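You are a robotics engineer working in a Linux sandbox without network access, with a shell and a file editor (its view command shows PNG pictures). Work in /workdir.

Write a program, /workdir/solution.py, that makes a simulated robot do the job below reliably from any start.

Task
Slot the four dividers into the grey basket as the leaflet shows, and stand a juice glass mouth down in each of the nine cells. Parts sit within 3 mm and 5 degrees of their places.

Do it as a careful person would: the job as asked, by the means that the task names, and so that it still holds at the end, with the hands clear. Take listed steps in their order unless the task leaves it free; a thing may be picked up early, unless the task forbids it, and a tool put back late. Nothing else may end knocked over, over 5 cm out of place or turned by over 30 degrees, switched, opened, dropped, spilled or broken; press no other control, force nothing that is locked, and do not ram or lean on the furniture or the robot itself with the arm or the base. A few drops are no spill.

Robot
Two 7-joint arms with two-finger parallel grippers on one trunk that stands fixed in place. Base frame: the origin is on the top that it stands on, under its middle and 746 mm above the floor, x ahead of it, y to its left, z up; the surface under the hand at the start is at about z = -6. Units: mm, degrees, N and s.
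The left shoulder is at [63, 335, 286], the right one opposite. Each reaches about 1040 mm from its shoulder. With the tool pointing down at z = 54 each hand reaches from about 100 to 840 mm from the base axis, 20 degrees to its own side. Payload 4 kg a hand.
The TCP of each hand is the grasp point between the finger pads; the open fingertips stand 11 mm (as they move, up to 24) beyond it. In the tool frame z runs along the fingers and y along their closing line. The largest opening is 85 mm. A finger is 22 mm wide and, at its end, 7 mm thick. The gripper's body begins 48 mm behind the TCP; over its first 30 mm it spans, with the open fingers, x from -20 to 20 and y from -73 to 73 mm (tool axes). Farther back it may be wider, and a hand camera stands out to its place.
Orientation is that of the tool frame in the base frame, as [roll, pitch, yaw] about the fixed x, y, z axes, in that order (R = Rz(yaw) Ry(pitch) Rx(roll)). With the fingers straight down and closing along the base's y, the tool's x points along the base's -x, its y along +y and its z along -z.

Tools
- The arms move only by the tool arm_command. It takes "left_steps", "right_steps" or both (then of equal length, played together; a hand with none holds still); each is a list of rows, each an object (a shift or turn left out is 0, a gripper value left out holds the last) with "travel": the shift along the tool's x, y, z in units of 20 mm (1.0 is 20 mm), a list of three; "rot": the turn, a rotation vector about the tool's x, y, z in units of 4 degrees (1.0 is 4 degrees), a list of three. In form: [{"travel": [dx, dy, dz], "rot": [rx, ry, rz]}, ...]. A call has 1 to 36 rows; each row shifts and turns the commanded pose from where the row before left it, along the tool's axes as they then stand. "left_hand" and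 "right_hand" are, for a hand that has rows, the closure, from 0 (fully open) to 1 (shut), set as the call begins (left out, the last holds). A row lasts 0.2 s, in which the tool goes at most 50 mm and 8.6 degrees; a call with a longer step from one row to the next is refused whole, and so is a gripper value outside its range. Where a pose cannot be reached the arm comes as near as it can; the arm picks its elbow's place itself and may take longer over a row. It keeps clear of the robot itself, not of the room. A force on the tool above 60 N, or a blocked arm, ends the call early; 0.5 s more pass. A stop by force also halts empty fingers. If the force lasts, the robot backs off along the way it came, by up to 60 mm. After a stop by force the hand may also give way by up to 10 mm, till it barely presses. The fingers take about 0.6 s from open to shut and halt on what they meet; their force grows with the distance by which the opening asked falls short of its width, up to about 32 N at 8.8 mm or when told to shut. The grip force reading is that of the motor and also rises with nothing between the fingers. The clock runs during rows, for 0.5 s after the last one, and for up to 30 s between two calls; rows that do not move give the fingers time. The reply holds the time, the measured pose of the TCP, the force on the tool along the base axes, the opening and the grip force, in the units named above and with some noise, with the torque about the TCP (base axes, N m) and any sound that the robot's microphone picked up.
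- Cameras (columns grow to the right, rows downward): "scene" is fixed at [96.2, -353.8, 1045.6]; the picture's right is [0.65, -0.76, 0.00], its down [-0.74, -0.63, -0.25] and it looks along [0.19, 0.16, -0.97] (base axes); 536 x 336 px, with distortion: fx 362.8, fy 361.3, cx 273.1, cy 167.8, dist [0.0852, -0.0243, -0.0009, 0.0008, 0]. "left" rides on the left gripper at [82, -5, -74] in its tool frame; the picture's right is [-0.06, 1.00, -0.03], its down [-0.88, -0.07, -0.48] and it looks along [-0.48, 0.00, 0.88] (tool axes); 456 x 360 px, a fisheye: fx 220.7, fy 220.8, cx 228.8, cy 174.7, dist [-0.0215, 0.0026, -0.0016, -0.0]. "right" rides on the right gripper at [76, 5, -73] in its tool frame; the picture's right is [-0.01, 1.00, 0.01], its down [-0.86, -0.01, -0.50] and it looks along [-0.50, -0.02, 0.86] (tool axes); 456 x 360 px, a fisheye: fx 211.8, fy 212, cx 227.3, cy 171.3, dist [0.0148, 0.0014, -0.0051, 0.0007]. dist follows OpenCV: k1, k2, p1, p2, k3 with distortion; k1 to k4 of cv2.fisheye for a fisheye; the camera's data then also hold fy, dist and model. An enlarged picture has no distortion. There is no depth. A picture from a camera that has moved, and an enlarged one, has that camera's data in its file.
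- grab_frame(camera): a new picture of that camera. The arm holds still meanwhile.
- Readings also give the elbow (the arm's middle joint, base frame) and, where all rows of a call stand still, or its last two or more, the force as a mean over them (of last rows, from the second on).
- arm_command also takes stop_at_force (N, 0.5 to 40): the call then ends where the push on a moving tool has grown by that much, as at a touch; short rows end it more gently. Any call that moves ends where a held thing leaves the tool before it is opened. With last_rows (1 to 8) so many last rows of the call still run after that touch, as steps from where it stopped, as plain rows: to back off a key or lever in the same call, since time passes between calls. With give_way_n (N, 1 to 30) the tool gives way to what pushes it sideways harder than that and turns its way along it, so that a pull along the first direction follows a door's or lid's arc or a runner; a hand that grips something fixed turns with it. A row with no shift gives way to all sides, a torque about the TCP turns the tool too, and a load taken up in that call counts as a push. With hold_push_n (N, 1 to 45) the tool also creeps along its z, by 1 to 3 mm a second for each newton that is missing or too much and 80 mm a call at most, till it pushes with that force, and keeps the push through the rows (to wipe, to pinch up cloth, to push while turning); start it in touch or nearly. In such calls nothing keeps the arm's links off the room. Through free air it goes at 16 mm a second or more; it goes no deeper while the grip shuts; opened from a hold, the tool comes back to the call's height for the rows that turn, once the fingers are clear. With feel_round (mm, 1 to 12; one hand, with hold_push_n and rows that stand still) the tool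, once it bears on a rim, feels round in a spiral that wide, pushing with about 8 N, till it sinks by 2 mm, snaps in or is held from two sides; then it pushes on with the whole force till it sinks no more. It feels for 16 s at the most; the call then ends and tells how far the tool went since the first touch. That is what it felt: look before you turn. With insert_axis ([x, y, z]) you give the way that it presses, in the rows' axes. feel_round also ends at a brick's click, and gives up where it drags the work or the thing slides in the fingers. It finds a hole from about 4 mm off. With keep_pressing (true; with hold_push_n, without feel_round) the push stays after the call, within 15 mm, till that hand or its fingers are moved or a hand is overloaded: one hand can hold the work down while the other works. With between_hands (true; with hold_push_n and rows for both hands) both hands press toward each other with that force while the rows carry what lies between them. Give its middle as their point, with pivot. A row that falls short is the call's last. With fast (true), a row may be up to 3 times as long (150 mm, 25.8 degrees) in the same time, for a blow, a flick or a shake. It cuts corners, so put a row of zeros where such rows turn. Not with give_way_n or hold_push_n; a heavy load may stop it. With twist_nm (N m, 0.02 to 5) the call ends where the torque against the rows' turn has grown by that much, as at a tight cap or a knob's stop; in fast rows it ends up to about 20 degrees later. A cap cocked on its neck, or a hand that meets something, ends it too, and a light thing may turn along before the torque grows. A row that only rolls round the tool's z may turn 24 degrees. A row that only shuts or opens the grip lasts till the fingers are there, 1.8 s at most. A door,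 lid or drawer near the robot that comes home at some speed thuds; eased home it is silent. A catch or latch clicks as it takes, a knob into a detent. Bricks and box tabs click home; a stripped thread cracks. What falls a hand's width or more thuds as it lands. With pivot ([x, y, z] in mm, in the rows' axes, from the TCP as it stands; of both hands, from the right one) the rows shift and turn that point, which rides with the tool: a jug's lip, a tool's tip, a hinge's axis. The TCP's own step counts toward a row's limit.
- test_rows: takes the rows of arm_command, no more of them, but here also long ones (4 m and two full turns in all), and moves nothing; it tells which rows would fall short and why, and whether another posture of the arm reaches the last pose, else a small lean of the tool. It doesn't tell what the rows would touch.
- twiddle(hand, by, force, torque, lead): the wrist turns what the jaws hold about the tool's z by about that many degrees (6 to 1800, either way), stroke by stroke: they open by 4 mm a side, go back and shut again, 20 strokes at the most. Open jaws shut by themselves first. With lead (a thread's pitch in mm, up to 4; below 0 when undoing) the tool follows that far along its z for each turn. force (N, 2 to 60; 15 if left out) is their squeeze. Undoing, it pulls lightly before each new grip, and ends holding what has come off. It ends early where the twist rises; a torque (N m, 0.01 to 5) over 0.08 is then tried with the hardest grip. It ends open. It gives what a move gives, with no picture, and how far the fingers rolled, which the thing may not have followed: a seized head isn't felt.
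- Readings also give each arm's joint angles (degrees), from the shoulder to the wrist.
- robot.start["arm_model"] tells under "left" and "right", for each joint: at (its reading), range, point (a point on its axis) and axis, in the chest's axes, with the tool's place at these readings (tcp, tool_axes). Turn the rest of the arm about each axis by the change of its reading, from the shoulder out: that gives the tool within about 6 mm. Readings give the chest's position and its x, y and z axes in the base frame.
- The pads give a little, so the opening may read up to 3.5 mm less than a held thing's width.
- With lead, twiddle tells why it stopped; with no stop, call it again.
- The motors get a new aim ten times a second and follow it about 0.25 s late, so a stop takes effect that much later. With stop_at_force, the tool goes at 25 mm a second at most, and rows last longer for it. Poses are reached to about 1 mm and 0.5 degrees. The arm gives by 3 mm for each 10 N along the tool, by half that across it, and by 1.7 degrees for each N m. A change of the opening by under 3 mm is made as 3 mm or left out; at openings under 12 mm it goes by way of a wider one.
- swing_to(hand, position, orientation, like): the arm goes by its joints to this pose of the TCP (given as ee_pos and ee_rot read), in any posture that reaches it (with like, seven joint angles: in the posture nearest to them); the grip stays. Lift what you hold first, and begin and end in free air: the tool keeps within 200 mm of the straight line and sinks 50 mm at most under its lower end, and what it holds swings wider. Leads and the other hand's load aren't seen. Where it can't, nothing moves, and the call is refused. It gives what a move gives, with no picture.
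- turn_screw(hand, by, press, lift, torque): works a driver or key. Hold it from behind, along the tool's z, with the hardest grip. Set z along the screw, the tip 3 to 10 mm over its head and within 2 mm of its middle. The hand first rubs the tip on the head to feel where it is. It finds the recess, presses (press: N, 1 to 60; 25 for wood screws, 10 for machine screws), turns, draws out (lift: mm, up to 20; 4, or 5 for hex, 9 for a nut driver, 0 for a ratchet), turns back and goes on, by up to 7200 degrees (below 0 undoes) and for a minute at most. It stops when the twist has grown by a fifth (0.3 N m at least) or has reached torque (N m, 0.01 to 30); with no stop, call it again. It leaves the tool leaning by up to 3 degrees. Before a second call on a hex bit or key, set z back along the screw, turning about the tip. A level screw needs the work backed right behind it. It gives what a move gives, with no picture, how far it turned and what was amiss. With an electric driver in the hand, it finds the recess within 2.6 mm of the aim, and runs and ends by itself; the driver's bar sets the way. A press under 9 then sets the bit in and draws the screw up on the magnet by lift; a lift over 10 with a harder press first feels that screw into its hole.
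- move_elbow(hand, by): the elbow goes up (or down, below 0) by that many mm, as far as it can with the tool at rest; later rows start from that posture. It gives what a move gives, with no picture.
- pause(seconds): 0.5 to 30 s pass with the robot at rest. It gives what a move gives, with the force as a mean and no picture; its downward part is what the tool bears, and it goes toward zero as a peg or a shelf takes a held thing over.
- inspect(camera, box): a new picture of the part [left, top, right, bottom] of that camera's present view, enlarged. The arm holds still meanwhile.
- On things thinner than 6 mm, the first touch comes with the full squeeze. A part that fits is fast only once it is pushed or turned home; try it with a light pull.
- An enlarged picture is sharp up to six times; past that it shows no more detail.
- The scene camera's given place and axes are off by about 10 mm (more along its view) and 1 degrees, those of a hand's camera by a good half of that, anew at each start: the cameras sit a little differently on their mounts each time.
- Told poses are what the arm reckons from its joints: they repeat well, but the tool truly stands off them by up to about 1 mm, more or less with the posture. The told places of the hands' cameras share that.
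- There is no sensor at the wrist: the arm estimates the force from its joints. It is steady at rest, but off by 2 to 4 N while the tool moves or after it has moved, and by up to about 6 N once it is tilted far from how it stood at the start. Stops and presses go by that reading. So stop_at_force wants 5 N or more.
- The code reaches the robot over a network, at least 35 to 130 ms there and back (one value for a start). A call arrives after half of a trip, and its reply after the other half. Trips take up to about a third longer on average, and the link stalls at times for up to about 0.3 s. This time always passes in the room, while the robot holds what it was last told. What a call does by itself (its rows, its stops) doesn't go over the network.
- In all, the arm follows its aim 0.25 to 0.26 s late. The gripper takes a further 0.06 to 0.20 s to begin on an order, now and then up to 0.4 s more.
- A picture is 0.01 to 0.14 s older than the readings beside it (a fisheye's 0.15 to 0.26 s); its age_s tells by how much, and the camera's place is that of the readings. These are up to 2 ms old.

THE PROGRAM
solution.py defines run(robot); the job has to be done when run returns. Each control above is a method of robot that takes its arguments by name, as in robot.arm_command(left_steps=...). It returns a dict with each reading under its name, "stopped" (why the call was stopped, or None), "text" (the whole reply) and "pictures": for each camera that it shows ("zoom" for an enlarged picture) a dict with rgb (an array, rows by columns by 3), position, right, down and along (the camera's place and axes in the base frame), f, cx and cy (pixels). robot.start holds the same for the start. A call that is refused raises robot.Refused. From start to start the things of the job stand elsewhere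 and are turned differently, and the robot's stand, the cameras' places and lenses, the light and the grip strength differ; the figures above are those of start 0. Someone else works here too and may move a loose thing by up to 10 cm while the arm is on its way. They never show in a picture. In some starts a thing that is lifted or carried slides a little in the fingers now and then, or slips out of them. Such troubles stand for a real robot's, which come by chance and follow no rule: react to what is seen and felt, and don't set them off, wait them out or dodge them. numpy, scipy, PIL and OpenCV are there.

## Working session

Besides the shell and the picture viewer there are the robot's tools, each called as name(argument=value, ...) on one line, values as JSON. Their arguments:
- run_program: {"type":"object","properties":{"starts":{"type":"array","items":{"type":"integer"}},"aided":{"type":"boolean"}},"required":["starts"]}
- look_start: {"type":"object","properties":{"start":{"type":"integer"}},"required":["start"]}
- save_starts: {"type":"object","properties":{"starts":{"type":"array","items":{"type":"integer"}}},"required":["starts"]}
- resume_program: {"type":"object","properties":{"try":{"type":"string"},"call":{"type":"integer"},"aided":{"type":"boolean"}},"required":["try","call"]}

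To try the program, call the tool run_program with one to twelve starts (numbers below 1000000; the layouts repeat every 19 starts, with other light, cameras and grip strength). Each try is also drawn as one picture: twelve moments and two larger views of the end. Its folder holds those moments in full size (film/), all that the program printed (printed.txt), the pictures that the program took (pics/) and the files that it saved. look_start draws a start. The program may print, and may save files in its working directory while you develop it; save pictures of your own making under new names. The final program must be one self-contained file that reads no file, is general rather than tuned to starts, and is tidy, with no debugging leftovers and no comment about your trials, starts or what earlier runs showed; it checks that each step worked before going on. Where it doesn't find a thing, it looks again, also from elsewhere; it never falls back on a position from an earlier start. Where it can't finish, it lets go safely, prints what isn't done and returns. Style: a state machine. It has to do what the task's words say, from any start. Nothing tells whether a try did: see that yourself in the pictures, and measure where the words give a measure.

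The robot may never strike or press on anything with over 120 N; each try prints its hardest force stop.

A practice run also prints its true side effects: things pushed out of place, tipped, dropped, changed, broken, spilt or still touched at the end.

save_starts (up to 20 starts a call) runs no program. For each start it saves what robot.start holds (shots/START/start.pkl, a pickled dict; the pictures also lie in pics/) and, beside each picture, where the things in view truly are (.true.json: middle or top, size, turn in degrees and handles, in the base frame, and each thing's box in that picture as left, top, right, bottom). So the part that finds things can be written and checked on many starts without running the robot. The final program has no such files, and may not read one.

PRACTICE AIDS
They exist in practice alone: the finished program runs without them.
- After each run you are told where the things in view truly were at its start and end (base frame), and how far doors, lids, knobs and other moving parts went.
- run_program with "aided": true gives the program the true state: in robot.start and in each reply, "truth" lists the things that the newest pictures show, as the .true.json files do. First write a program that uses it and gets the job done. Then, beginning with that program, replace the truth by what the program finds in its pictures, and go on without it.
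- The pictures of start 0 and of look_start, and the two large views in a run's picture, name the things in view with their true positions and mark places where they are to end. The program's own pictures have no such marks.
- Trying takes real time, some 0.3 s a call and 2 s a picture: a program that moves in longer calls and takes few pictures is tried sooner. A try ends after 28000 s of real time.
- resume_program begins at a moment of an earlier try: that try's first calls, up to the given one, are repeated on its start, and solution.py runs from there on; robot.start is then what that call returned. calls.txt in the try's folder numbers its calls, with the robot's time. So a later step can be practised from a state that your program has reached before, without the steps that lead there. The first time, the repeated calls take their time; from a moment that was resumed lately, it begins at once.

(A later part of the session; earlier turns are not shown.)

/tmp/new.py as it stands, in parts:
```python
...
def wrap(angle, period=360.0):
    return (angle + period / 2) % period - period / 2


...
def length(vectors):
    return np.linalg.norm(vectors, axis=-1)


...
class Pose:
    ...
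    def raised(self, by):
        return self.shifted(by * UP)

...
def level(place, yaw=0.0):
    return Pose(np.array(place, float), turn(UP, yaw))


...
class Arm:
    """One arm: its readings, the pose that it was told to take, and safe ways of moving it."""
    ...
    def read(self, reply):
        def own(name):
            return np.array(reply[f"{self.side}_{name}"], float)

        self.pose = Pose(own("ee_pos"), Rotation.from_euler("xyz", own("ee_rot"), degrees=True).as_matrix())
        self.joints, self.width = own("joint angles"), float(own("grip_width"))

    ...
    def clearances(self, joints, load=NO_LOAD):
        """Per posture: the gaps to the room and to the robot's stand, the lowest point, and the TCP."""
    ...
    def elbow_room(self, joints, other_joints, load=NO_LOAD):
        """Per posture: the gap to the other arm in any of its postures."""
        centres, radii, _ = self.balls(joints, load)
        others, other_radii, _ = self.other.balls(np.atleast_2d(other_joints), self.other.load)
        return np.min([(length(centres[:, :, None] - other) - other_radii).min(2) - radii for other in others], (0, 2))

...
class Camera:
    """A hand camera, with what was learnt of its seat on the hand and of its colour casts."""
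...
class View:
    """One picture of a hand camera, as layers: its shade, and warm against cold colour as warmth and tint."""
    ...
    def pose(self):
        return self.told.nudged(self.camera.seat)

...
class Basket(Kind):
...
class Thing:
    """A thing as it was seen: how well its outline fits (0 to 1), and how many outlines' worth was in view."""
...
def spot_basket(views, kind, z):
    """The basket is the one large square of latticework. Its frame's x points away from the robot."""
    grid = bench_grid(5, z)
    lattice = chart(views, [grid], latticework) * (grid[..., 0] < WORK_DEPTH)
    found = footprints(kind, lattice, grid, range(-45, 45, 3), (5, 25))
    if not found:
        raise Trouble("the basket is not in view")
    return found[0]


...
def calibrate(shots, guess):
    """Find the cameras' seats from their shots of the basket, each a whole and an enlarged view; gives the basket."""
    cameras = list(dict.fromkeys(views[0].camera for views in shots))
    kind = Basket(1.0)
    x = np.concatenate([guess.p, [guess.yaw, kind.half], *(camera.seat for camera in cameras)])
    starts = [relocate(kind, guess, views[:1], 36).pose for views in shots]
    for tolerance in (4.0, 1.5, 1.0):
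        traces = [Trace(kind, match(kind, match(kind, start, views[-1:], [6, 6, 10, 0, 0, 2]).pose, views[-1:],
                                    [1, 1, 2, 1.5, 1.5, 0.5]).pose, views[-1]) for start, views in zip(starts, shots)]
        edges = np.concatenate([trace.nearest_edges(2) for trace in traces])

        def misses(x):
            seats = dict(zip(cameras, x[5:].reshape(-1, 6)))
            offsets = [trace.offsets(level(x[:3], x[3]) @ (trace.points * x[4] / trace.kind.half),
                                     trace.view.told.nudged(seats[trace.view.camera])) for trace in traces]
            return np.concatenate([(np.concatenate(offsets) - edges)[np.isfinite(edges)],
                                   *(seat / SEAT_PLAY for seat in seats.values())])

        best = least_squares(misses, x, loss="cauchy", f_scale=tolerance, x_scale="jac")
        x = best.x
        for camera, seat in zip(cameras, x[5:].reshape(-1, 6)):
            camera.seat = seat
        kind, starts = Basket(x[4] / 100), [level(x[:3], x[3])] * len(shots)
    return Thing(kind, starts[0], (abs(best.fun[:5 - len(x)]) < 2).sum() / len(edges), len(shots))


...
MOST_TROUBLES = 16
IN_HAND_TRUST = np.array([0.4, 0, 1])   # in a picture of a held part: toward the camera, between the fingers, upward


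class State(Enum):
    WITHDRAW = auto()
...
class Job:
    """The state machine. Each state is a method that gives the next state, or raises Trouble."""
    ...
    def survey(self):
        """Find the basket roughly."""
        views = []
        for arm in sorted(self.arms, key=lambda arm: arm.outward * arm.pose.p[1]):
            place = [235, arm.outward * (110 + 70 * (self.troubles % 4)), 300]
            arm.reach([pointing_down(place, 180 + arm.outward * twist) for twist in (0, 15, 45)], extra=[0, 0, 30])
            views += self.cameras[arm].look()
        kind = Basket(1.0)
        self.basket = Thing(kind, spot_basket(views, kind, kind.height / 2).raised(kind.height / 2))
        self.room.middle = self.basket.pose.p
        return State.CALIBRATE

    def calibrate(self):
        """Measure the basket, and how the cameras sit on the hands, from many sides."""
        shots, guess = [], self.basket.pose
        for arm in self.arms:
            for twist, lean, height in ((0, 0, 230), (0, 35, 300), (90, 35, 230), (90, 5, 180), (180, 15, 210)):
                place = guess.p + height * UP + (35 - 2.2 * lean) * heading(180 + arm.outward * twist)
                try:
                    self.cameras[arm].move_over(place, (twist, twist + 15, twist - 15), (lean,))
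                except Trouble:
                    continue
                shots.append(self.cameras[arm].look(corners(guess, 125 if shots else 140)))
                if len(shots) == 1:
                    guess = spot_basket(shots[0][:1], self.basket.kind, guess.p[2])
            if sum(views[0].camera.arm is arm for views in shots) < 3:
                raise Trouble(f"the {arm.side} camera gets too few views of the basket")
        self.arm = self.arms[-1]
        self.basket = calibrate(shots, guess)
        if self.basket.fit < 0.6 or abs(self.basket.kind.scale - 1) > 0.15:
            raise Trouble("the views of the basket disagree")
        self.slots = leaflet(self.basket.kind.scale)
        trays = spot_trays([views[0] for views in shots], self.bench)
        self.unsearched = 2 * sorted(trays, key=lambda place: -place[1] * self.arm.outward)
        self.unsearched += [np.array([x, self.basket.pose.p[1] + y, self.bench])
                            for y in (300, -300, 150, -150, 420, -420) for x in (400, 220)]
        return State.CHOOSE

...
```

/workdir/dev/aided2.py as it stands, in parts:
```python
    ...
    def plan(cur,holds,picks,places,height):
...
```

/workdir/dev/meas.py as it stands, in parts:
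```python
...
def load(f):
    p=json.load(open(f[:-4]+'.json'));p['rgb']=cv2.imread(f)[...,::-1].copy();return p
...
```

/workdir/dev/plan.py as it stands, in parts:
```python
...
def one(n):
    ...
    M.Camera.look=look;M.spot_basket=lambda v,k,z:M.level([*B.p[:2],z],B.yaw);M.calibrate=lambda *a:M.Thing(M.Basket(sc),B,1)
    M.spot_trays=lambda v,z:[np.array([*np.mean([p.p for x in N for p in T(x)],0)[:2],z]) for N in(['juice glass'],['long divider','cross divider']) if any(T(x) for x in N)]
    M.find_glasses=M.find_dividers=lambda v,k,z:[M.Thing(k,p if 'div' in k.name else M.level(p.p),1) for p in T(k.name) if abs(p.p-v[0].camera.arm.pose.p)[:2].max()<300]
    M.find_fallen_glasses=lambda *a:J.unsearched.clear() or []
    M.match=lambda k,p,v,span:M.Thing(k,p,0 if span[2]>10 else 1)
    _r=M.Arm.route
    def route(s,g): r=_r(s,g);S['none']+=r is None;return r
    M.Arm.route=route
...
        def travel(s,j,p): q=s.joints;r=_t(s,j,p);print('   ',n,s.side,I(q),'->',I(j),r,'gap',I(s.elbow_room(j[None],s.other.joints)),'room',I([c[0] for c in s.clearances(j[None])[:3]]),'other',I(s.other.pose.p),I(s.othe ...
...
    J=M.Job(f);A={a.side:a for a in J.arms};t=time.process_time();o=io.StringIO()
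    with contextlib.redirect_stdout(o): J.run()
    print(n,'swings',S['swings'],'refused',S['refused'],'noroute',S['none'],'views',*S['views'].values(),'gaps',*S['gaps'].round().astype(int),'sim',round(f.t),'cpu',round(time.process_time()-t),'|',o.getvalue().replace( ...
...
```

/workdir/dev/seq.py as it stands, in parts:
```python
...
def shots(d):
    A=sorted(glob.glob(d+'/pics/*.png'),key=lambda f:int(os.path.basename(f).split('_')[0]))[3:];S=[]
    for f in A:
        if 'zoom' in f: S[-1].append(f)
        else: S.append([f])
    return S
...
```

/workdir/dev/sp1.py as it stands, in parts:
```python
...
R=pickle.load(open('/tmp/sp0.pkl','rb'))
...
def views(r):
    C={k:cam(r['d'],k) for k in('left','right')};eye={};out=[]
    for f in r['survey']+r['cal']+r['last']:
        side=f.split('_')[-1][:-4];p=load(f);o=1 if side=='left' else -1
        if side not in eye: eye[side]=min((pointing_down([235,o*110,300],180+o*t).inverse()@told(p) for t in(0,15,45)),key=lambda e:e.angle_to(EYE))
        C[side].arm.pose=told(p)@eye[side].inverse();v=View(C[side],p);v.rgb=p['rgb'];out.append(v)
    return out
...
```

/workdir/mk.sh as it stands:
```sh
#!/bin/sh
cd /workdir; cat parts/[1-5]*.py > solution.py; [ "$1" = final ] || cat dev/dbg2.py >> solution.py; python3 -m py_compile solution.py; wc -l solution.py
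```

```bash
cd /workdir && python3 - <<'E'
p='dev/plan.py';s=open(p).read()
s=s.replace("    J=M.Job(f);","""    if os.environ.get('CAL'): M.Job.choose=lambda s:[setattr(x,'filled',True) for x in s.slots] and M.State.DONE
    if os.environ.get('V'):
        _t=M.Arm.travel;_m=M.Camera.move_over;I=lambda a:np.round(a).astype(int).tolist()
        def travel(s,j,p): q=s.joints;r=_t(s,j,p);print('   ',n,s.side,I(q),'->',I(j),r,'gap',I(s.elbow_room(j[None],s.other.joints)),'room',I([c[0] for c in s.clearances(j[None])[:3]]),'other',I(s.other.pose.p),I(s.other.joints),file=sys.stderr);return r
        def mo(s,p,t,l): print(n,'VIEW',s.arm.side,I(p),t[0],l[0],file=sys.stderr);_m(s,p,t,l)
        M.Arm.travel=travel;M.Camera.move_over=mo
    J=M.Job(f);""")
open(p,'w').write(s)
E
CAL=1 V=1 python3 dev/plan.py /tmp/new.py 6 18 > /tmp/v.txt 2>&1; grep -E '^ *6 ' /tmp/v.txt; grep -E '^ *18 ' /tmp/v.txt; python3 -c "
import pickle
for r in pickle.load(open('/tmp/sp0.pkl','rb')):
    l=sum('left' in f for f in r['cal']);q=len(r['cal'])-l
    if l+q<10: n=int(r['d'].split('start')[1]);print(n,'L%d'%(n%19),l,q,end='; ')"
```

```text
    6 left [53, 14, 0, 109, 0, 57, 127] -> [-35, -7, -76, 109, -7, 73, 125] False gap [253] room [31, 62, 275] other [200, -320, 290] [134, 29, 160, 127, -9, 80, 120]
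    6 left [53, 14, 0, 109, 0, 57, 127] -> [-46, -19, -75, 109, -18, 77, 157] False gap [250] room [31, 61, 275] other [200, -320, 290] [134, 29, 160, 127, -9, 80, 120]
    6 left [53, 14, 0, 109, 0, 57, 127] -> [154, 12, 118, 112, -11, 74, 133] True gap [253] room [31, 62, 275] other [200, -320, 290] [134, 29, 160, 127, -9, 80, 120]
    6 right [134, 29, 160, 127, -9, 80, 120] -> [154, 12, 118, 112, -11, 74, 133] True gap [253] room [31, 62, 275] other [200, 320, 290] [134, 29, 161, 127, -9, 81, 120]
6 VIEW left [306, -65, 284] 0 0
    6 left [134, 29, 161, 127, -9, 81, 120] -> [78, 36, 49, 86, -28, 71, 140] True gap [169] room [6, 20, 185] other [200, -420, 290] [62, 18, 155, 128, -23, 89, 145]
6 VIEW left [383, -65, 354] 0 35
    6 left [78, 36, 49, 86, -28, 71, 140] -> [12, 62, -69, 53, 21, 100, 101] True gap [297] room [36, 61, 223] other [200, -420, 290] [62, 18, 155, 128, -23, 89, 145]
6 VIEW left [341, -23, 284] 90 35
    6 left [12, 62, -69, 53, 21, 100, 101] -> [-109, -31, -117, 124, -75, 65, 128] True gap [198] room [59, 40, 153] other [200, -420, 290] [62, 18, 155, 128, -23, 89, 145]
6 VIEW left [341, -89, 234] 90 5
    6 left [-109, -31, -117, 124, -75, 65, 128] -> [-114, -29, -150, 103, -23, 50, 65] True gap [215] room [49, 58, 128] other [200, -420, 290] [62, 18, 155, 128, -23, 89, 145]
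6 VIEW left [343, -65, 264] 180 15
    6 left [-114, -29, -150, 103, -23, 50, 65] -> [-91, -24, -146, 109, -5, 39, -40] True gap [155] room [118, 31, 147] other [200, -420, 290] [62, 18, 155, 128, -23, 89, 145]
6 VIEW right [306, -65, 284] 0 0
    6 right [62, 18, 155, 128, -23, 89, 145] -> [-2, 60, -97, 96, 60, 93, 99] False gap [277] room [19, 62, 185] other [200, 320, 290] [-47, -28, -25, 126, -12, 80, -19]
    6 right [62, 18, 155, 128, -23, 89, 145] -> [167, -59, 79, 104, 58, 92, 70] False gap [309] room [18, 61, 185] other [200, 320, 290] [-47, -28, -25, 126, -12, 80, -19]
    6 right [62, 18, 155, 128, -23, 89, 145] -> [-9, 60, -99, 101, 59, 92, 70] False gap [309] room [19, 62, 185] other [200, 320, 290] [-47, -28, -25, 126, -12, 80, -19]
6 VIEW right [383, -65, 354] 0 35
    6 right [62, 18, 155, 128, -23, 89, 145] -> [-8, 66, -87, 70, 31, 102, 97] False gap [329] room [38, 62, 223] other [200, 320, 290] [-47, -28, -25, 126, -12, 80, -19]
    6 right [62, 18, 155, 128, -23, 89, 145] -> [168, -65, 92, 73, 31, 101, 98] False gap [329] room [38, 62, 223] other [200, 320, 290] [-47, -28, -25, 126, -12, 80, -19]
    6 right [62, 18, 155, 128, -23, 89, 145] -> [-5, 80, -112, 70, 49, 114, 81] False gap [329] room [38, 62, 223] other [200, 320, 290] [-47, -28, -25, 126, -12, 80, -19]
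6 VIEW right [341, -107, 284] 90 35
    6 right [62, 18, 155, 128, -23, 89, 145] -> [63, 48, 96, 133, -69, 99, 156] True gap [231] room [48, 62, 153] other [200, 320, 290] [-47, -28, -25, 126, -12, 80, -19]
6 VIEW right [341, -41, 234] 90 5
    6 right [63, 48, 96, 133, -69, 99, 156] -> [77, 29, 63, 117, -38, 55, 112] True gap [231] room [41, 46, 128] other [200, 320, 290] [-47, -28, -25, 126, -12, 80, -19]
6 VIEW right [343, -65, 264] 180 15
    6 right [77, 29, 63, 117, -38, 55, 112] -> [119, 24, 77, 126, -21, 39, -30] True gap [220] room [118, 40, 147] other [200, 320, 290] [-47, -28, -25, 126, -12, 80, -19]
6 swings 29 refused 0 noroute 8 views 5 3 gaps 95 6 9 118 sim 107 cpu 96 | Done 
    18 left [53, 14, 0, 109, 0, 57, 127] -> [-35, -7, -76, 109, -7, 73, 125] False gap [273] room [31, 62, 275] other [200, -320, 290] [-23, -24, -14, 126, -6, 77, 56]
    18 left [53, 14, 0, 109, 0, 57, 127] -> [-46, -19, -74, 109, -18, 77, 157] False gap [272] room [31, 62, 275] other [200, -320, 290] [-23, -24, -14, 126, -6, 77, 56]
    18 left [53, 14, 0, 109, 0, 57, 127] -> [154, 12, 118, 112, -11, 74, 133] True gap [273] room [31, 62, 275] other [200, -320, 290] [-23, -24, -14, 126, -6, 77, 56]
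    18 right [-23, -24, -14, 126, -6, 77, 56] -> [-35, -7, -76, 109, -7, 73, 125] True gap [253] room [31, 61, 275] other [200, 320, 290] [134, 29, 161, 127, -9, 80, 120]
18 VIEW left [313, -63, 284] 0 0
    18 left [134, 29, 161, 127, -9, 80, 120] -> [76, 38, 47, 82, -28, 73, 153] True gap [193] room [6, 24, 185] other [200, -420, 290] [-76, -14, 0, 127, -22, 81, 127]
18 VIEW left [390, -63, 354] 0 35
    18 left [76, 38, 47, 82, -28, 73, 153] -> [12, 63, -68, 51, 22, 101, 102] True gap [312] room [38, 61, 223] other [200, -420, 290] [-76, -14, 0, 127, -22, 81, 127]
18 VIEW left [348, -21, 284] 90 35
    18 left [12, 63, -68, 51, 22, 101, 102] -> [-111, -31, -117, 123, -75, 65, 128] True gap [223] room [53, 44, 153] other [200, -420, 290] [-76, -14, 0, 127, -22, 81, 127]
18 VIEW left [348, -87, 234] 90 5
    18 left [-111, -31, -117, 123, -75, 65, 128] -> [-115, -29, -150, 103, -23, 51, 66] True gap [241] room [47, 61, 128] other [200, -420, 290] [-76, -14, 0, 127, -22, 81, 127]
18 VIEW left [350, -63, 264] 180 15
    18 left [-115, -29, -150, 103, -23, 51, 66] -> [-92, -24, -146, 109, -5, 39, -39] True gap [201] room [113, 33, 147] other [200, -420, 290] [-76, -14, 0, 127, -22, 81, 127]
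18 VIEW right [313, -63, 284] 0 0
    18 right [-76, -14, 0, 127, -22, 81, 127] -> [-2, 61, -96, 95, 60, 93, 100] False gap [278] room [19, 62, 185] other [200, 320, 290] [-47, -28, -25, 126, -12, 80, -19]
    18 right [-76, -14, 0, 127, -22, 81, 127] -> [-9, 60, -98, 100, 59, 92, 71] False gap [308] room [19, 62, 185] other [200, 320, 290] [-47, -28, -25, 126, -12, 80, -19]
    18 right [-76, -14, 0, 127, -22, 81, 127] -> [168, -60, 80, 103, 58, 92, 71] False gap [308] room [19, 61, 185] other [200, 320, 290] [-47, -28, -25, 126, -12, 80, -19]
18 VIEW right [390, -63, 354] 0 35
    18 right [-76, -14, 0, 127, -22, 81, 127] -> [-7, 66, -87, 68, 32, 102, 98] False gap [330] room [38, 62, 223] other [200, 320, 290] [-47, -28, -25, 126, -12, 80, -19]
    18 right [-76, -14, 0, 127, -22, 81, 127] -> [169, -66, 93, 72, 31, 102, 98] False gap [330] room [38, 61, 223] other [200, 320, 290] [-47, -28, -25, 126, -12, 80, -19]
18 VIEW right [348, -105, 284] 90 35
    18 right [-76, -14, 0, 127, -22, 81, 127] -> [-121, -50, -87, 129, -70, 100, 156] True gap [231] room [46, 61, 153] other [200, 320, 290] [-47, -28, -25, 126, -12, 80, -19]
18 VIEW right [348, -39, 234] 90 5
    18 right [-121, -50, -87, 129, -70, 100, 156] -> [-109, -31, -119, 113, -39, 57, 114] True gap [220] room [39, 38, 128] other [200, 320, 290] [-47, -28, -25, 126, -12, 80, -19]
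18 VIEW right [350, -63, 264] 180 15
    18 right [-109, -31, -119, 113, -39, 57, 114] -> [-68, -25, -102, 127, -31, 37, 0] True gap [219] room [108, 42, 147] other [200, 320, 290] [-47, -28, -25, 126, -12, 80, -19]
18 swings 33 refused 0 noroute 7 views 5 3 gaps 85 5 20 118 sim 119 cpu 87 | Done 
37 L18 5 3; 38 L0 4 4; 40 L2 4 4; 44 L6 5 4; 57 L0 4 4; 59 L2 4 4; 63 L6 5 4; 76 L0 4 4; 78 L2 4 4; 101 L6 5 4; 94 L18 5 3; 95 L0 4 4; 97 L2 4 4; 
```

```bash
cd /workdir && python3 - <<'E'
def sub(p,old,new):
    s=open(p).read();assert s.count(old)==1,(p,old);open(p,'w').write(s.replace(old,new))
sub('parts/45_find.py','range(-45, 45, 3), (5, 25))','range(-45, 45, 3), (3, 50))')
sub('parts/45_find.py','''    return Thing(kind, starts[0], (abs(best.fun[:5 - len(x)]) < 2).sum() / len(edges), len(shots))
''','''    fit = (abs(best.fun[:5 - len(x)]) < 2).sum() / len(edges)
    return Thing(kind, level(x[:3], wrap(x[3], 90)), fit, len(shots))
''')
sub('parts/50_job.py','spot_basket(views, kind, kind.height / 2).raised(kind.height / 2))','spot_basket(views, kind, kind.height))')
sub('parts/50_job.py','in ((0, 0, 230), (0, 35, 300), (90, 35, 230), (90, 5, 180), (180, 15, 210)):','in CALIBRATION_VIEWS:')
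sub('parts/50_job.py','''between the fingers, upward
''','''between the fingers, upward
CALIBRATION_VIEWS = (    # the hand's twist and lean, and the camera's height over the basket
    (0, 0, 205), (0, 35, 275), (45, 15, 235), (90, 35, 205), (90, 5, 180), (180, 15, 210))
'''.replace('(0, 0, 205), (0, 35, 275), (45, 15, 235), (90, 35, 205)','(0, 0, 205), (0, 35, 300), (45, 15, 250), (90, 35, 230)'))
E
cat parts/[1-5]*.py > /tmp/new.py; diff /tmp/solution_031.py /tmp/new.py; CAL=1 timeout 570 python3 dev/plan.py /tmp/new.py $(seq 0 18)
```

```text
339c339
<         """Easy postures all over the bench, high enough to carry things."""
---
>         """Easy postures all over the bench, high enough to carry things, and clear of the other arm."""
344c344,346
<         return postures[costs < 35]
---
>         easy = postures[costs < 35]
>         room, itself, _, _ = self.clearances(easy, self.load)
>         return easy[(room > 0) & (itself > 0) & (self.elbow_room(easy, self.other.joints, self.load) > ARM_GAP)]
978c980
<     found = footprints(kind, lattice, grid, range(-45, 45, 3), (5, 25))
---
>     found = footprints(kind, lattice, grid, range(-45, 45, 3), (3, 50))
1013c1015,1016
<     return Thing(kind, starts[0], (abs(best.fun[:5 - len(x)]) < 2).sum() / len(edges), len(shots))
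---
>     fit = (abs(best.fun[:5 - len(x)]) < 2).sum() / len(edges)
>     return Thing(kind, level(x[:3], wrap(x[3], 90)), fit, len(shots))
1086a1090,1091
> CALIBRATION_VIEWS = (    # the hand's twist and lean, and the camera's height over the basket
>     (0, 0, 205), (0, 35, 300), (45, 15, 250), (90, 35, 230), (90, 5, 180), (180, 15, 210))
1319c1324
<         self.basket = Thing(kind, spot_basket(views, kind, kind.height / 2).raised(kind.height / 2))
---
>         self.basket = Thing(kind, spot_basket(views, kind, kind.height))
1327c1332
<             for twist, lean, height in ((0, 0, 230), (0, 35, 300), (90, 35, 230), (90, 5, 180), (180, 15, 210)):
---
>             for twist, lean, height in CALIBRATION_VIEWS:
1 swings 42 refused 0 noroute 1 views 6 6 gaps 33 11 20 121 sim 153 cpu 28 | Done 
0 swings 33 refused 0 noroute 2 views 5 5 gaps 105 7 20 123 sim 131 cpu 32 | Done 
3 swings 43 refused 0 noroute 0 views 6 6 gaps 33 11 20 120 sim 151 cpu 27 | Done 
2 swings 30 refused 0 noroute 2 views 5 5 gaps 118 5 20 123 sim 118 cpu 32 | Done 
4 swings 39 refused 0 noroute 2 views 6 6 gaps 43 11 13 113 sim 143 cpu 33 | Done 
5 swings 40 refused 0 noroute 4 views 6 6 gaps 49 6 21 120 sim 174 cpu 56 | Done 
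6 swings 39 refused 0 noroute 2 views 6 6 gaps 56 11 13 119 sim 144 cpu 37 | Done 
7 swings 41 refused 0 noroute 2 views 6 6 gaps 33 8 21 112 sim 160 cpu 34 | Done 
8 swings 39 refused 0 noroute 2 views 6 6 gaps 39 11 13 123 sim 146 cpu 34 | Done 
10 swings 36 refused 0 noroute 2 views 6 6 gaps 32 11 7 121 sim 153 cpu 31 | Done 
9 swings 44 refused 0 noroute 5 views 6 6 gaps 35 9 15 112 sim 181 cpu 58 | Done 
11 swings 41 refused 0 noroute 2 views 6 6 gaps 52 12 20 122 sim 146 cpu 31 | Done 
12 swings 40 refused 0 noroute 2 views 6 6 gaps 37 11 20 120 sim 157 cpu 35 | Done 
13 swings 37 refused 0 noroute 2 views 6 6 gaps 33 11 22 120 sim 151 cpu 32 | Done 
14 swings 38 refused 0 noroute 2 views 6 6 gaps 52 12 20 114 sim 141 cpu 30 | Done 
15 swings 45 refused 0 noroute 2 views 6 6 gaps 41 11 21 120 sim 177 cpu 37 | Done 
16 swings 41 refused 0 noroute 0 views 6 6 gaps 33 11 21 120 sim 164 cpu 23 | Done 
17 swings 39 refused 0 noroute 1 views 6 6 gaps 33 11 21 120 sim 159 cpu 27 | Done 
18 swings 36 refused 0 noroute 6 views 6 5 gaps 54 10 13 118 sim 130 cpu 57 | Done 
```

```bash
cd /workdir && cat > dev/sp2.py <<'E'
# calibration with the present code, against the cached one
from sp1 import *
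def one(r):
    W=views(r);shots=[]
    for v,z in zip(W[2:],r['zs']): v.camera.arm.pose=v.tool;shots.append([v,View(v.camera,load(z))])
    b=calibrate(shots,spot_basket(shots[0][:1],Basket(1.0),54))
    return length((b.pose.p-r['p'])[:2]),abs(b.pose.p[2]-r['p'][2]),abs(b.pose.yaw-r['yaw']),100*abs(b.kind.scale-r['scale']),100*b.fit
if __name__=='__main__':
    from multiprocessing import Pool;E=np.array(Pool(2).map(one,R[-36:],1));print(np.percentile(E,[0,50,90,100],axis=0))
    for r,e in zip(R[-36:],E):
        if e[0]>1 or e[1]>2 or e[4]<80: print(r['d'],e)
E
python3 dev/sp2.py
```

```text
[[ 0.   0.   0.   0.  86.1]
 [ 0.   0.   0.   0.  97.2]
 [ 0.   0.1  0.   0.  99.4]
 [ 0.   0.4  0.   0.2 99.9]]
```

```bash
cd /workdir && ./mk.sh final && cmp solution.py /tmp/new.py && cp solution.py /tmp/solution_034.py && rm -rf /tmp/parts_034 && cp -r parts /tmp/parts_034 && sed -i 's/\[-10:\]/[-12:]/' dev/meas.py && awk 'length>120' solution.py | wc -l; grep -n "open(\|pickle\|truth" solution.py
```

```text
1543 solution.py
0
```

run_program(starts=[105,106,107,108,109,110,111,112,113,114,115,116])

```text
start 105: the program ran to its end; ended at 1037 s after 557 calls; force stops 0; side effects: none; picture: runs/034_start105/film.png
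truly, at the start (base frame, mm): glass basket middle [249.0, -20.0, 26.0], turned -84.0 degrees; long divider middle [187.0, 286.0, 27.0], turned 94.0 degrees; long divider middle [407.0, 294.0, 27.0], turned 92.0 degrees; cross divider middle [338.0, 291.0, 27.0], turned 92.0 degrees; cross divider middle [278.0, 287.0, 27.0], turned -66.0 degrees; juice glass middle [388.0, -195.0, 42.0], turned -144.0 degrees; juice glass middle [383.0, -277.0, 42.0], turned 13.0 degrees; juice glass middle [414.0, -349.0, 42.0], turned 180.0 degrees; juice glass middle [292.0, -197.0, 42.0], turned -35.0 degrees; juice glass middle [319.0, -284.0, 42.0], turned 168.0 degrees; juice glass middle [334.0, -361.0, 42.0], turned 103.0 degrees; juice glass middle [199.0, -214.0, 42.0], turned 84.0 degrees; juice glass middle [237.0, -283.0, 42.0], turned -26.0 degrees; juice glass middle [251.0, -357.0, 42.0], turned -54.0 degrees; glass basket leaflet middle [601.0, 36.0, 128.0], turned -86.0 degrees; draining tray middle [306.0, -277.0, 5.0], turned -80.0 degrees
truly, at the end (base frame, mm): 
Done: all dividers and glasses are in their places.

start 106: the program ran to its end; ended at 977 s after 559 calls; force stops 0; side effects: none; picture: runs/034_start106/film.png
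truly, at the start (base frame, mm): glass basket middle [362.0, -3.0, 25.0], turned -85.0 degrees; long divider middle [410.0, 274.0, 26.0], turned -90.0 degrees; long divider middle [349.0, 280.0, 26.0], turned 61.0 degrees; cross divider middle [253.0, 279.0, 26.0], turned -101.0 degrees; cross divider middle [478.0, 273.0, 26.0], turned 90.0 degrees; juice glass middle [407.0, -264.0, 42.0], turned 67.0 degrees; juice glass middle [393.0, -334.0, 42.0], turned 21.0 degrees; juice glass middle [417.0, -432.0, 42.0], turned -62.0 degrees; juice glass middle [344.0, -250.0, 42.0], turned -18.0 degrees; juice glass middle [331.0, -319.0, 42.0], turned 61.0 degrees; juice glass middle [331.0, -427.0, 42.0], turned 15.0 degrees; juice glass middle [244.0, -245.0, 42.0], turned 134.0 degrees; juice glass middle [251.0, -345.0, 42.0], turned -38.0 degrees; juice glass middle [218.0, -418.0, 42.0], turned -109.0 degrees; glass basket leaflet middle [688.0, -66.0, 129.0], turned -87.0 degrees; divider tray middle [376.0, 274.0, 8.0], turned -90.0 degrees
truly, at the end (base frame, mm): 
Done: all dividers and glasses are in their places.

start 107: the program ran to its end; ended at 1008 s after 582 calls; force stops 0; side effects: none; picture: runs/034_start107/film.png
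truly, at the start (base frame, mm): glass basket middle [352.0, -19.0, 21.0], turned -83.0 degrees; long divider middle [301.0, 257.0, 22.0], turned 117.0 degrees; long divider middle [474.0, 347.0, 22.0], turned 117.0 degrees; cross divider middle [358.0, 287.0, 22.0], turned 117.0 degrees; cross divider middle [416.0, 317.0, 22.0], turned 117.0 degrees; juice glass middle [502.0, -195.0, 37.0], turned -49.0 degrees; juice glass middle [507.0, -288.0, 37.0], turned 59.0 degrees; juice glass middle [524.0, -365.0, 37.0], turned -175.0 degrees; juice glass middle [396.0, -236.0, 37.0], turned -115.0 degrees; juice glass middle [430.0, -298.0, 37.0], turned 177.0 degrees; juice glass middle [442.0, -383.0, 37.0], turned 102.0 degrees; juice glass middle [309.0, -236.0, 37.0], turned -138.0 degrees; juice glass middle [321.0, -299.0, 37.0], turned 68.0 degrees; juice glass middle [345.0, -381.0, 37.0], turned -1.0 degrees; draining tray middle [410.0, -304.0, 2.0], turned -85.0 degrees; glass basket leaflet middle [694.0, 19.0, 120.0], turned -83.0 degrees
truly, at the end (base frame, mm): 
grasp: the juice glass is not under the fingers
Done: all dividers and glasses are in their places.

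start 108: the program ran to its end; ended at 1127 s after 625 calls; force stops 0; side effects: none; picture: runs/034_start108/film.png
truly, at the start (base frame, mm): glass basket middle [356.0, -49.0, 27.0], turned -104.0 degrees; long divider middle [257.0, -332.0, 28.0], turned 78.0 degrees; long divider middle [317.0, -335.0, 28.0], turned 106.0 degrees; cross divider middle [377.0, -372.0, 28.0], turned 76.0 degrees; cross divider middle [454.0, -395.0, 28.0], turned 68.0 degrees; juice glass middle [484.0, 378.0, 44.0], turned 29.0 degrees; juice glass middle [483.0, 289.0, 44.0], turned -87.0 degrees; juice glass middle [477.0, 185.0, 44.0], turned -106.0 degrees; juice glass middle [353.0, 380.0, 44.0], turned 6.0 degrees; juice glass middle [386.0, 292.0, 44.0], turned 15.0 degrees; juice glass middle [376.0, 173.0, 44.0], turned -19.0 degrees; juice glass middle [282.0, 384.0, 44.0], turned 6.0 degrees; juice glass middle [261.0, 290.0, 44.0], turned 109.0 degrees; juice glass middle [307.0, 173.0, 44.0], turned -111.0 degrees; draining tray middle [378.0, 282.0, 6.0], turned -88.0 degrees; glass basket leaflet middle [688.0, -72.0, 124.0], turned -102.0 degrees
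truly, at the end (base frame, mm): 
Done: all dividers and glasses are in their places.

start 109: the program ran to its end; ended at 980 s after 580 calls; force stops 0; side effects: none; picture: runs/034_start109/film.png
truly, at the start (base frame, mm): glass basket middle [340.0, 4.0, 25.0], turned -95.0 degrees; long divider middle [257.0, -274.0, 26.0], turned 85.0 degrees; long divider middle [331.0, -281.0, 26.0], turned -95.0 degrees; cross divider middle [398.0, -306.0, 26.0], turned -121.0 degrees; cross divider middle [479.0, -295.0, 26.0], turned 85.0 degrees; juice glass middle [534.0, 356.0, 43.0], turned -86.0 degrees; juice glass middle [510.0, 266.0, 43.0], turned 145.0 degrees; juice glass middle [478.0, 192.0, 43.0], turned 2.0 degrees; juice glass middle [421.0, 383.0, 43.0], turned 31.0 degrees; juice glass middle [412.0, 301.0, 43.0], turned 11.0 degrees; juice glass middle [395.0, 221.0, 43.0], turned -24.0 degrees; juice glass middle [362.0, 424.0, 43.0], turned -46.0 degrees; juice glass middle [342.0, 324.0, 43.0], turned 32.0 degrees; juice glass middle [303.0, 255.0, 43.0], turned -18.0 degrees; draining tray middle [412.0, 301.0, 3.0], turned -110.0 degrees; divider tray middle [368.0, -284.0, 7.0], turned -95.0 degrees
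truly, at the end (base frame, mm): 
Done: all dividers and glasses are in their places.

start 110: the program ran to its end; ended at 1164 s after 623 calls; force stops 0; side effects: none; picture: runs/034_start110/film.png
truly, at the start (base frame, mm): glass basket middle [337.0, 40.0, 27.0], turned -90.0 degrees; long divider middle [503.0, 339.0, 28.0], turned -87.0 degrees; long divider middle [354.0, 330.0, 28.0], turned 93.0 degrees; cross divider middle [429.0, 335.0, 28.0], turned 93.0 degrees; cross divider middle [279.0, 326.0, 28.0], turned -87.0 degrees; juice glass middle [442.0, -208.0, 45.0], turned 148.0 degrees; juice glass middle [468.0, -310.0, 45.0], turned -18.0 degrees; juice glass middle [427.0, -377.0, 45.0], turned -138.0 degrees; juice glass middle [370.0, -184.0, 45.0], turned -159.0 degrees; juice glass middle [332.0, -278.0, 45.0], turned -13.0 degrees; juice glass middle [336.0, -373.0, 45.0], turned -73.0 degrees; juice glass middle [298.0, -182.0, 45.0], turned 84.0 degrees; juice glass middle [224.0, -259.0, 45.0], turned 25.0 degrees; juice glass middle [214.0, -354.0, 45.0], turned 133.0 degrees; draining tray middle [347.0, -283.0, 4.0], turned -104.0 degrees; glass basket leaflet middle [685.0, 76.0, 122.0], turned -92.0 degrees
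truly, at the end (base frame, mm): 
confirm: the juice glass is not where it was
Done: all dividers and glasses are in their places.

start 111: the program ran to its end; ended at 1234 s after 646 calls; force stops 0; side effects: none; picture: runs/034_start111/film.png
truly, at the start (base frame, mm): glass basket middle [346.0, -44.0, 22.0], turned -85.0 degrees; long divider middle [455.0, -331.0, 23.0], turned -90.0 degrees; long divider middle [387.0, -330.0, 23.0], turned -90.0 degrees; cross divider middle [348.0, -325.0, 23.0], turned 83.0 degrees; cross divider middle [251.0, -330.0, 23.0], turned -90.0 degrees; juice glass middle [248.0, 170.0, 38.0], turned 53.0 degrees; juice glass middle [259.0, 265.0, 38.0], turned 97.0 degrees; juice glass middle [237.0, 343.0, 38.0], turned 157.0 degrees; juice glass middle [330.0, 161.0, 38.0], turned 97.0 degrees; juice glass middle [348.0, 240.0, 38.0], turned 83.0 degrees; juice glass middle [348.0, 311.0, 38.0], turned -165.0 degrees; juice glass middle [425.0, 178.0, 38.0], turned 171.0 degrees; juice glass middle [427.0, 267.0, 38.0], turned 155.0 degrees; juice glass middle [434.0, 343.0, 38.0], turned 23.0 degrees; draining tray middle [336.0, 255.0, 1.0], turned 85.0 degrees; glass basket leaflet middle [667.0, -29.0, 130.0], turned -84.0 degrees
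truly, at the end (base frame, mm): 
Done: all dividers and glasses are in their places.

start 112: the program ran to its end; ended at 978 s after 562 calls; force stops 0; side effects: none; picture: runs/034_start112/film.png
truly, at the start (base frame, mm): glass basket middle [334.0, -71.0, 24.0], turned -100.0 degrees; long divider middle [406.0, -380.0, 25.0], turned 61.0 degrees; long divider middle [334.0, -387.0, 25.0], turned 92.0 degrees; cross divider middle [250.0, -370.0, 25.0], turned 101.0 degrees; cross divider middle [161.0, -372.0, 25.0], turned -99.0 degrees; juice glass middle [428.0, 273.0, 42.0], turned 2.0 degrees; juice glass middle [412.0, 209.0, 42.0], turned 89.0 degrees; juice glass middle [423.0, 114.0, 42.0], turned 153.0 degrees; juice glass middle [336.0, 300.0, 42.0], turned -160.0 degrees; juice glass middle [340.0, 198.0, 42.0], turned -116.0 degrees; juice glass middle [327.0, 129.0, 42.0], turned -43.0 degrees; juice glass middle [233.0, 316.0, 42.0], turned 30.0 degrees; juice glass middle [232.0, 219.0, 42.0], turned 87.0 degrees; juice glass middle [248.0, 102.0, 42.0], turned -56.0 degrees; draining tray middle [329.0, 203.0, 2.0], turned -93.0 degrees; glass basket leaflet middle [615.0, -51.0, 122.0], turned -98.0 degrees
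truly, at the end (base frame, mm): 
Done: all dividers and glasses are in their places.

start 113: the program ran to its end; ended at 1054 s after 563 calls; force stops 0; side effects: none; picture: runs/034_start113/film.png
truly, at the start (base frame, mm): glass basket middle [348.0, -63.0, 29.0], turned -91.0 degrees; long divider middle [431.0, 224.0, 30.0], turned -96.0 degrees; long divider middle [356.0, 232.0, 30.0], turned 84.0 degrees; cross divider middle [281.0, 239.0, 30.0], turned -96.0 degrees; cross divider middle [507.0, 217.0, 30.0], turned 84.0 degrees; juice glass middle [439.0, -236.0, 47.0], turned 162.0 degrees; juice glass middle [457.0, -332.0, 47.0], turned -69.0 degrees; juice glass middle [458.0, -434.0, 47.0], turned 173.0 degrees; juice glass middle [326.0, -252.0, 47.0], turned -42.0 degrees; juice glass middle [331.0, -338.0, 47.0], turned 163.0 degrees; juice glass middle [338.0, -431.0, 47.0], turned -162.0 degrees; juice glass middle [231.0, -277.0, 47.0], turned -113.0 degrees; juice glass middle [251.0, -365.0, 47.0], turned 115.0 degrees; juice glass middle [253.0, -438.0, 47.0], turned 2.0 degrees; draining tray middle [350.0, -343.0, 6.0], turned -83.0 degrees; glass basket leaflet middle [687.0, -41.0, 127.0], turned -98.0 degrees
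truly, at the end (base frame, mm): 
confirm: the juice glass is not where it was
Done: all dividers and glasses are in their places.

start 114: the program ran to its end; ended at 951 s after 547 calls; force stops 0; side effects: none; picture: runs/034_start114/film.png
truly, at the start (base frame, mm): glass basket middle [272.0, -268.0, 20.0], turned -99.0 degrees; long divider middle [219.0, -513.0, 21.0], turned 101.0 degrees; long divider middle [287.0, -518.0, 21.0], turned 103.0 degrees; cross divider middle [355.0, -523.0, 21.0], turned 85.0 degrees; cross divider middle [423.0, -529.0, 21.0], turned 86.0 degrees; juice glass middle [477.0, 162.0, 37.0], turned -80.0 degrees; juice glass middle [449.0, 71.0, 37.0], turned -132.0 degrees; juice glass middle [474.0, 8.0, 37.0], turned 46.0 degrees; juice glass middle [403.0, 152.0, 37.0], turned 144.0 degrees; juice glass middle [382.0, 74.0, 37.0], turned 167.0 degrees; juice glass middle [399.0, -4.0, 37.0], turned -142.0 degrees; juice glass middle [322.0, 140.0, 37.0], turned -59.0 degrees; juice glass middle [292.0, 77.0, 37.0], turned -32.0 degrees; juice glass middle [312.0, 0.0, 37.0], turned -147.0 degrees; draining tray middle [388.0, 68.0, 0.0], turned -89.0 degrees; divider tray middle [321.0, -521.0, 3.0], turned -94.0 degrees
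truly, at the end (base frame, mm): 
Done: all dividers and glasses are in their places.

start 115: the program ran to its end; ended at 1159 s after 647 calls; force stops 0; side effects: none; picture: runs/034_start115/film.png
truly, at the start (base frame, mm): glass basket middle [374.0, 24.0, 24.0], turned -84.0 degrees; long divider middle [228.0, 317.0, 25.0], turned 81.0 degrees; long divider middle [316.0, 317.0, 25.0], turned 103.0 degrees; cross divider middle [369.0, 326.0, 25.0], turned 99.0 degrees; cross divider middle [438.0, 338.0, 25.0], turned 99.0 degrees; juice glass middle [472.0, -190.0, 41.0], turned -81.0 degrees; juice glass middle [507.0, -265.0, 41.0], turned 40.0 degrees; juice glass middle [505.0, -346.0, 41.0], turned -7.0 degrees; juice glass middle [397.0, -176.0, 41.0], turned 68.0 degrees; juice glass middle [395.0, -240.0, 41.0], turned -119.0 degrees; juice glass middle [383.0, -351.0, 41.0], turned 6.0 degrees; juice glass middle [327.0, -170.0, 41.0], turned 97.0 degrees; juice glass middle [325.0, -261.0, 41.0], turned -120.0 degrees; juice glass middle [313.0, -346.0, 41.0], turned 163.0 degrees; glass basket leaflet middle [629.0, 100.0, 125.0], turned -83.0 degrees; draining tray middle [399.0, -257.0, 3.0], turned -94.0 degrees
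truly, at the end (base frame, mm): 
insert: the right cross divider does not go in
carry: stopped in row 4 (left hand): the held thing left the tool; the commanded pose is now the measured one
Done: all dividers and glasses are in their places.

start 116: the program ran to its end; ended at 909 s after 538 calls; force stops 0; side effects: none; picture: runs/034_start116/film.png
truly, at the start (base frame, mm): glass basket middle [282.0, -260.0, 17.0], turned -101.0 degrees; long divider middle [386.0, -542.0, 18.0], turned -99.0 degrees; long divider middle [299.0, -533.0, 18.0], turned -94.0 degrees; cross divider middle [234.0, -518.0, 18.0], turned -97.0 degrees; cross divider middle [160.0, -507.0, 18.0], turned -97.0 degrees; juice glass middle [289.0, 11.0, 35.0], turned 102.0 degrees; juice glass middle [305.0, 80.0, 35.0], turned -136.0 degrees; juice glass middle [304.0, 185.0, 35.0], turned -49.0 degrees; juice glass middle [378.0, -5.0, 35.0], turned -43.0 degrees; juice glass middle [387.0, 93.0, 35.0], turned -34.0 degrees; juice glass middle [401.0, 162.0, 35.0], turned 153.0 degrees; juice glass middle [455.0, -2.0, 35.0], turned 19.0 degrees; juice glass middle [446.0, 59.0, 35.0], turned -162.0 degrees; juice glass middle [469.0, 133.0, 35.0], turned 32.0 degrees; draining tray middle [380.0, 80.0, -3.0], turned 81.0 degrees; glass basket leaflet middle [606.0, -321.0, 123.0], turned -97.0 degrees
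truly, at the end (base frame, mm): 
Done: all dividers and glasses are in their places.
```

```bash
cd /workdir && python3 dev/meas.py '034*' | sort; python3 - <<'E'
import glob,os
for d in sorted(glob.glob('/workdir/runs/034_*')):
    L=[l.split() for l in open(d+'/calls.txt')];k=[l[3] for l in L]
    last=max(int(os.path.basename(f).split('_')[0]) for f in glob.glob(d+'/pics/*.png'))
    print(d.split('/')[-1],'picks',k.count('test_rows'),'swings',k.count('swing_to'),'counter surplus',last-len(L))
E
```

```text
034_start105 OK   fit 0.72 moved 0.8 | 0.2/z+1/0.1° 0.0/z+1/0.1° 0.4/z-1/0.0° 0.5/z-1/0.1° 0.6 0.8 0.2 1.0 0.2 0.3 0.1 0.7 1.7
034_start106 OK   fit 0.93 moved 0.5 | 0.3/z+2/0.1° 0.2/z+2/0.1° 0.9/z-1/0.1° 0.5/z+0/0.0° 0.4 0.9 0.6 0.5 0.9 1.0 0.9 0.8 0.6
034_start107 OK   fit 0.88 moved 0.9 | 0.2/z+2/0.1° 0.2/z+1/0.2° 0.7/z-0/0.2° 0.4/z-0/0.2° 0.8 0.3 0.3 1.2 0.5 0.2 0.5 0.4 0.3
034_start108 OK   fit 0.91 moved 0.7 | 0.3/z+1/0.2° 0.3/z+1/0.0° 0.2/z+2/0.1° 0.4/z+2/0.1°(fit 0.44) 0.2 1.0 0.3 0.7 0.3 0.9 0.2 0.1 0.3
034_start109 OK   fit 0.82 moved 0.7 | 0.1/z+2/0.1° 0.1/z+1/0.1° 0.6/z-1/0.1° 0.5/z-1/0.0° 0.8 1.4 1.1 0.5 0.5 0.8 0.7 0.6 0.7
034_start110 OK   fit 0.88 moved 0.5 | 0.2/z+2/0.1° 0.8/z+1/0.1° 0.2/z-1/0.0°(fit 0.41) 1.3/z-1/0.0° 0.6 0.8 0.6 0.6 0.6 0.0 0.4 0.4 1.2
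034_start111 OK   fit 0.93 moved 0.6 | 0.1/z+1/0.1° 0.1/z+1/0.1° 0.4/z-1/0.0° 1.4/z-2/0.1° 0.3 0.1 0.7 0.9 0.6 1.6 0.7 0.7 1.2
034_start112 OK   fit 0.89 moved 0.4 | 0.2/z+1/0.0° 0.3/z+2/0.0° 0.8/z-2/0.1° 1.1/z-0/0.1° 0.9 1.0 0.7 0.8 0.6 0.2 0.8 0.5 0.7
034_start113 OK   fit 0.80 moved 1.9 | 0.1/z+1/0.0° 0.1/z+1/0.2° 0.7/z-1/0.0° 1.3/z-0/0.0° 0.9 0.4 0.7 0.9 1.4 0.7 0.2 1.1 1.2
034_start114 OK   fit 0.81 moved 0.8 | 0.2/z+1/0.0° 0.0/z+1/0.1° 1.3/z-1/0.2° 0.4/z-1/0.0° 0.2 0.7 0.6 0.5 0.4 0.3 0.4 0.5 0.4
034_start115 OK   fit 0.88 moved 2.3 | 0.1/z+1/0.0° 0.3/z+2/0.0° 0.5/z-1/0.2° 0.5/z+1/0.1° 0.7 1.1 0.6 0.9 1.2 0.4 0.4 0.2 1.6
034_start116 OK   fit 0.86 moved 0.9 | 0.1/z+1/0.0° 0.0/z+1/0.0° 0.5/z-1/0.1° 0.4/z-2/0.1° 0.3 0.5 0.4 0.5 0.1 0.4 0.8 0.5 0.6
034_start105 picks 13 swings 100 counter surplus 43
034_start106 picks 13 swings 107 counter surplus 42
034_start107 picks 14 swings 107 counter surplus 45
034_start108 picks 13 swings 121 counter surplus 44
034_start109 picks 14 swings 102 counter surplus 46
034_start110 picks 14 swings 114 counter surplus 43
034_start111 picks 13 swings 121 counter surplus 45
034_start112 picks 13 swings 105 counter surplus 49
034_start113 picks 14 swings 102 counter surplus 42
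034_start114 picks 13 swings 90 counter surplus 39
034_start115 picks 15 swings 122 counter surplus 48
034_start116 picks 13 swings 89 counter surplus 43
```

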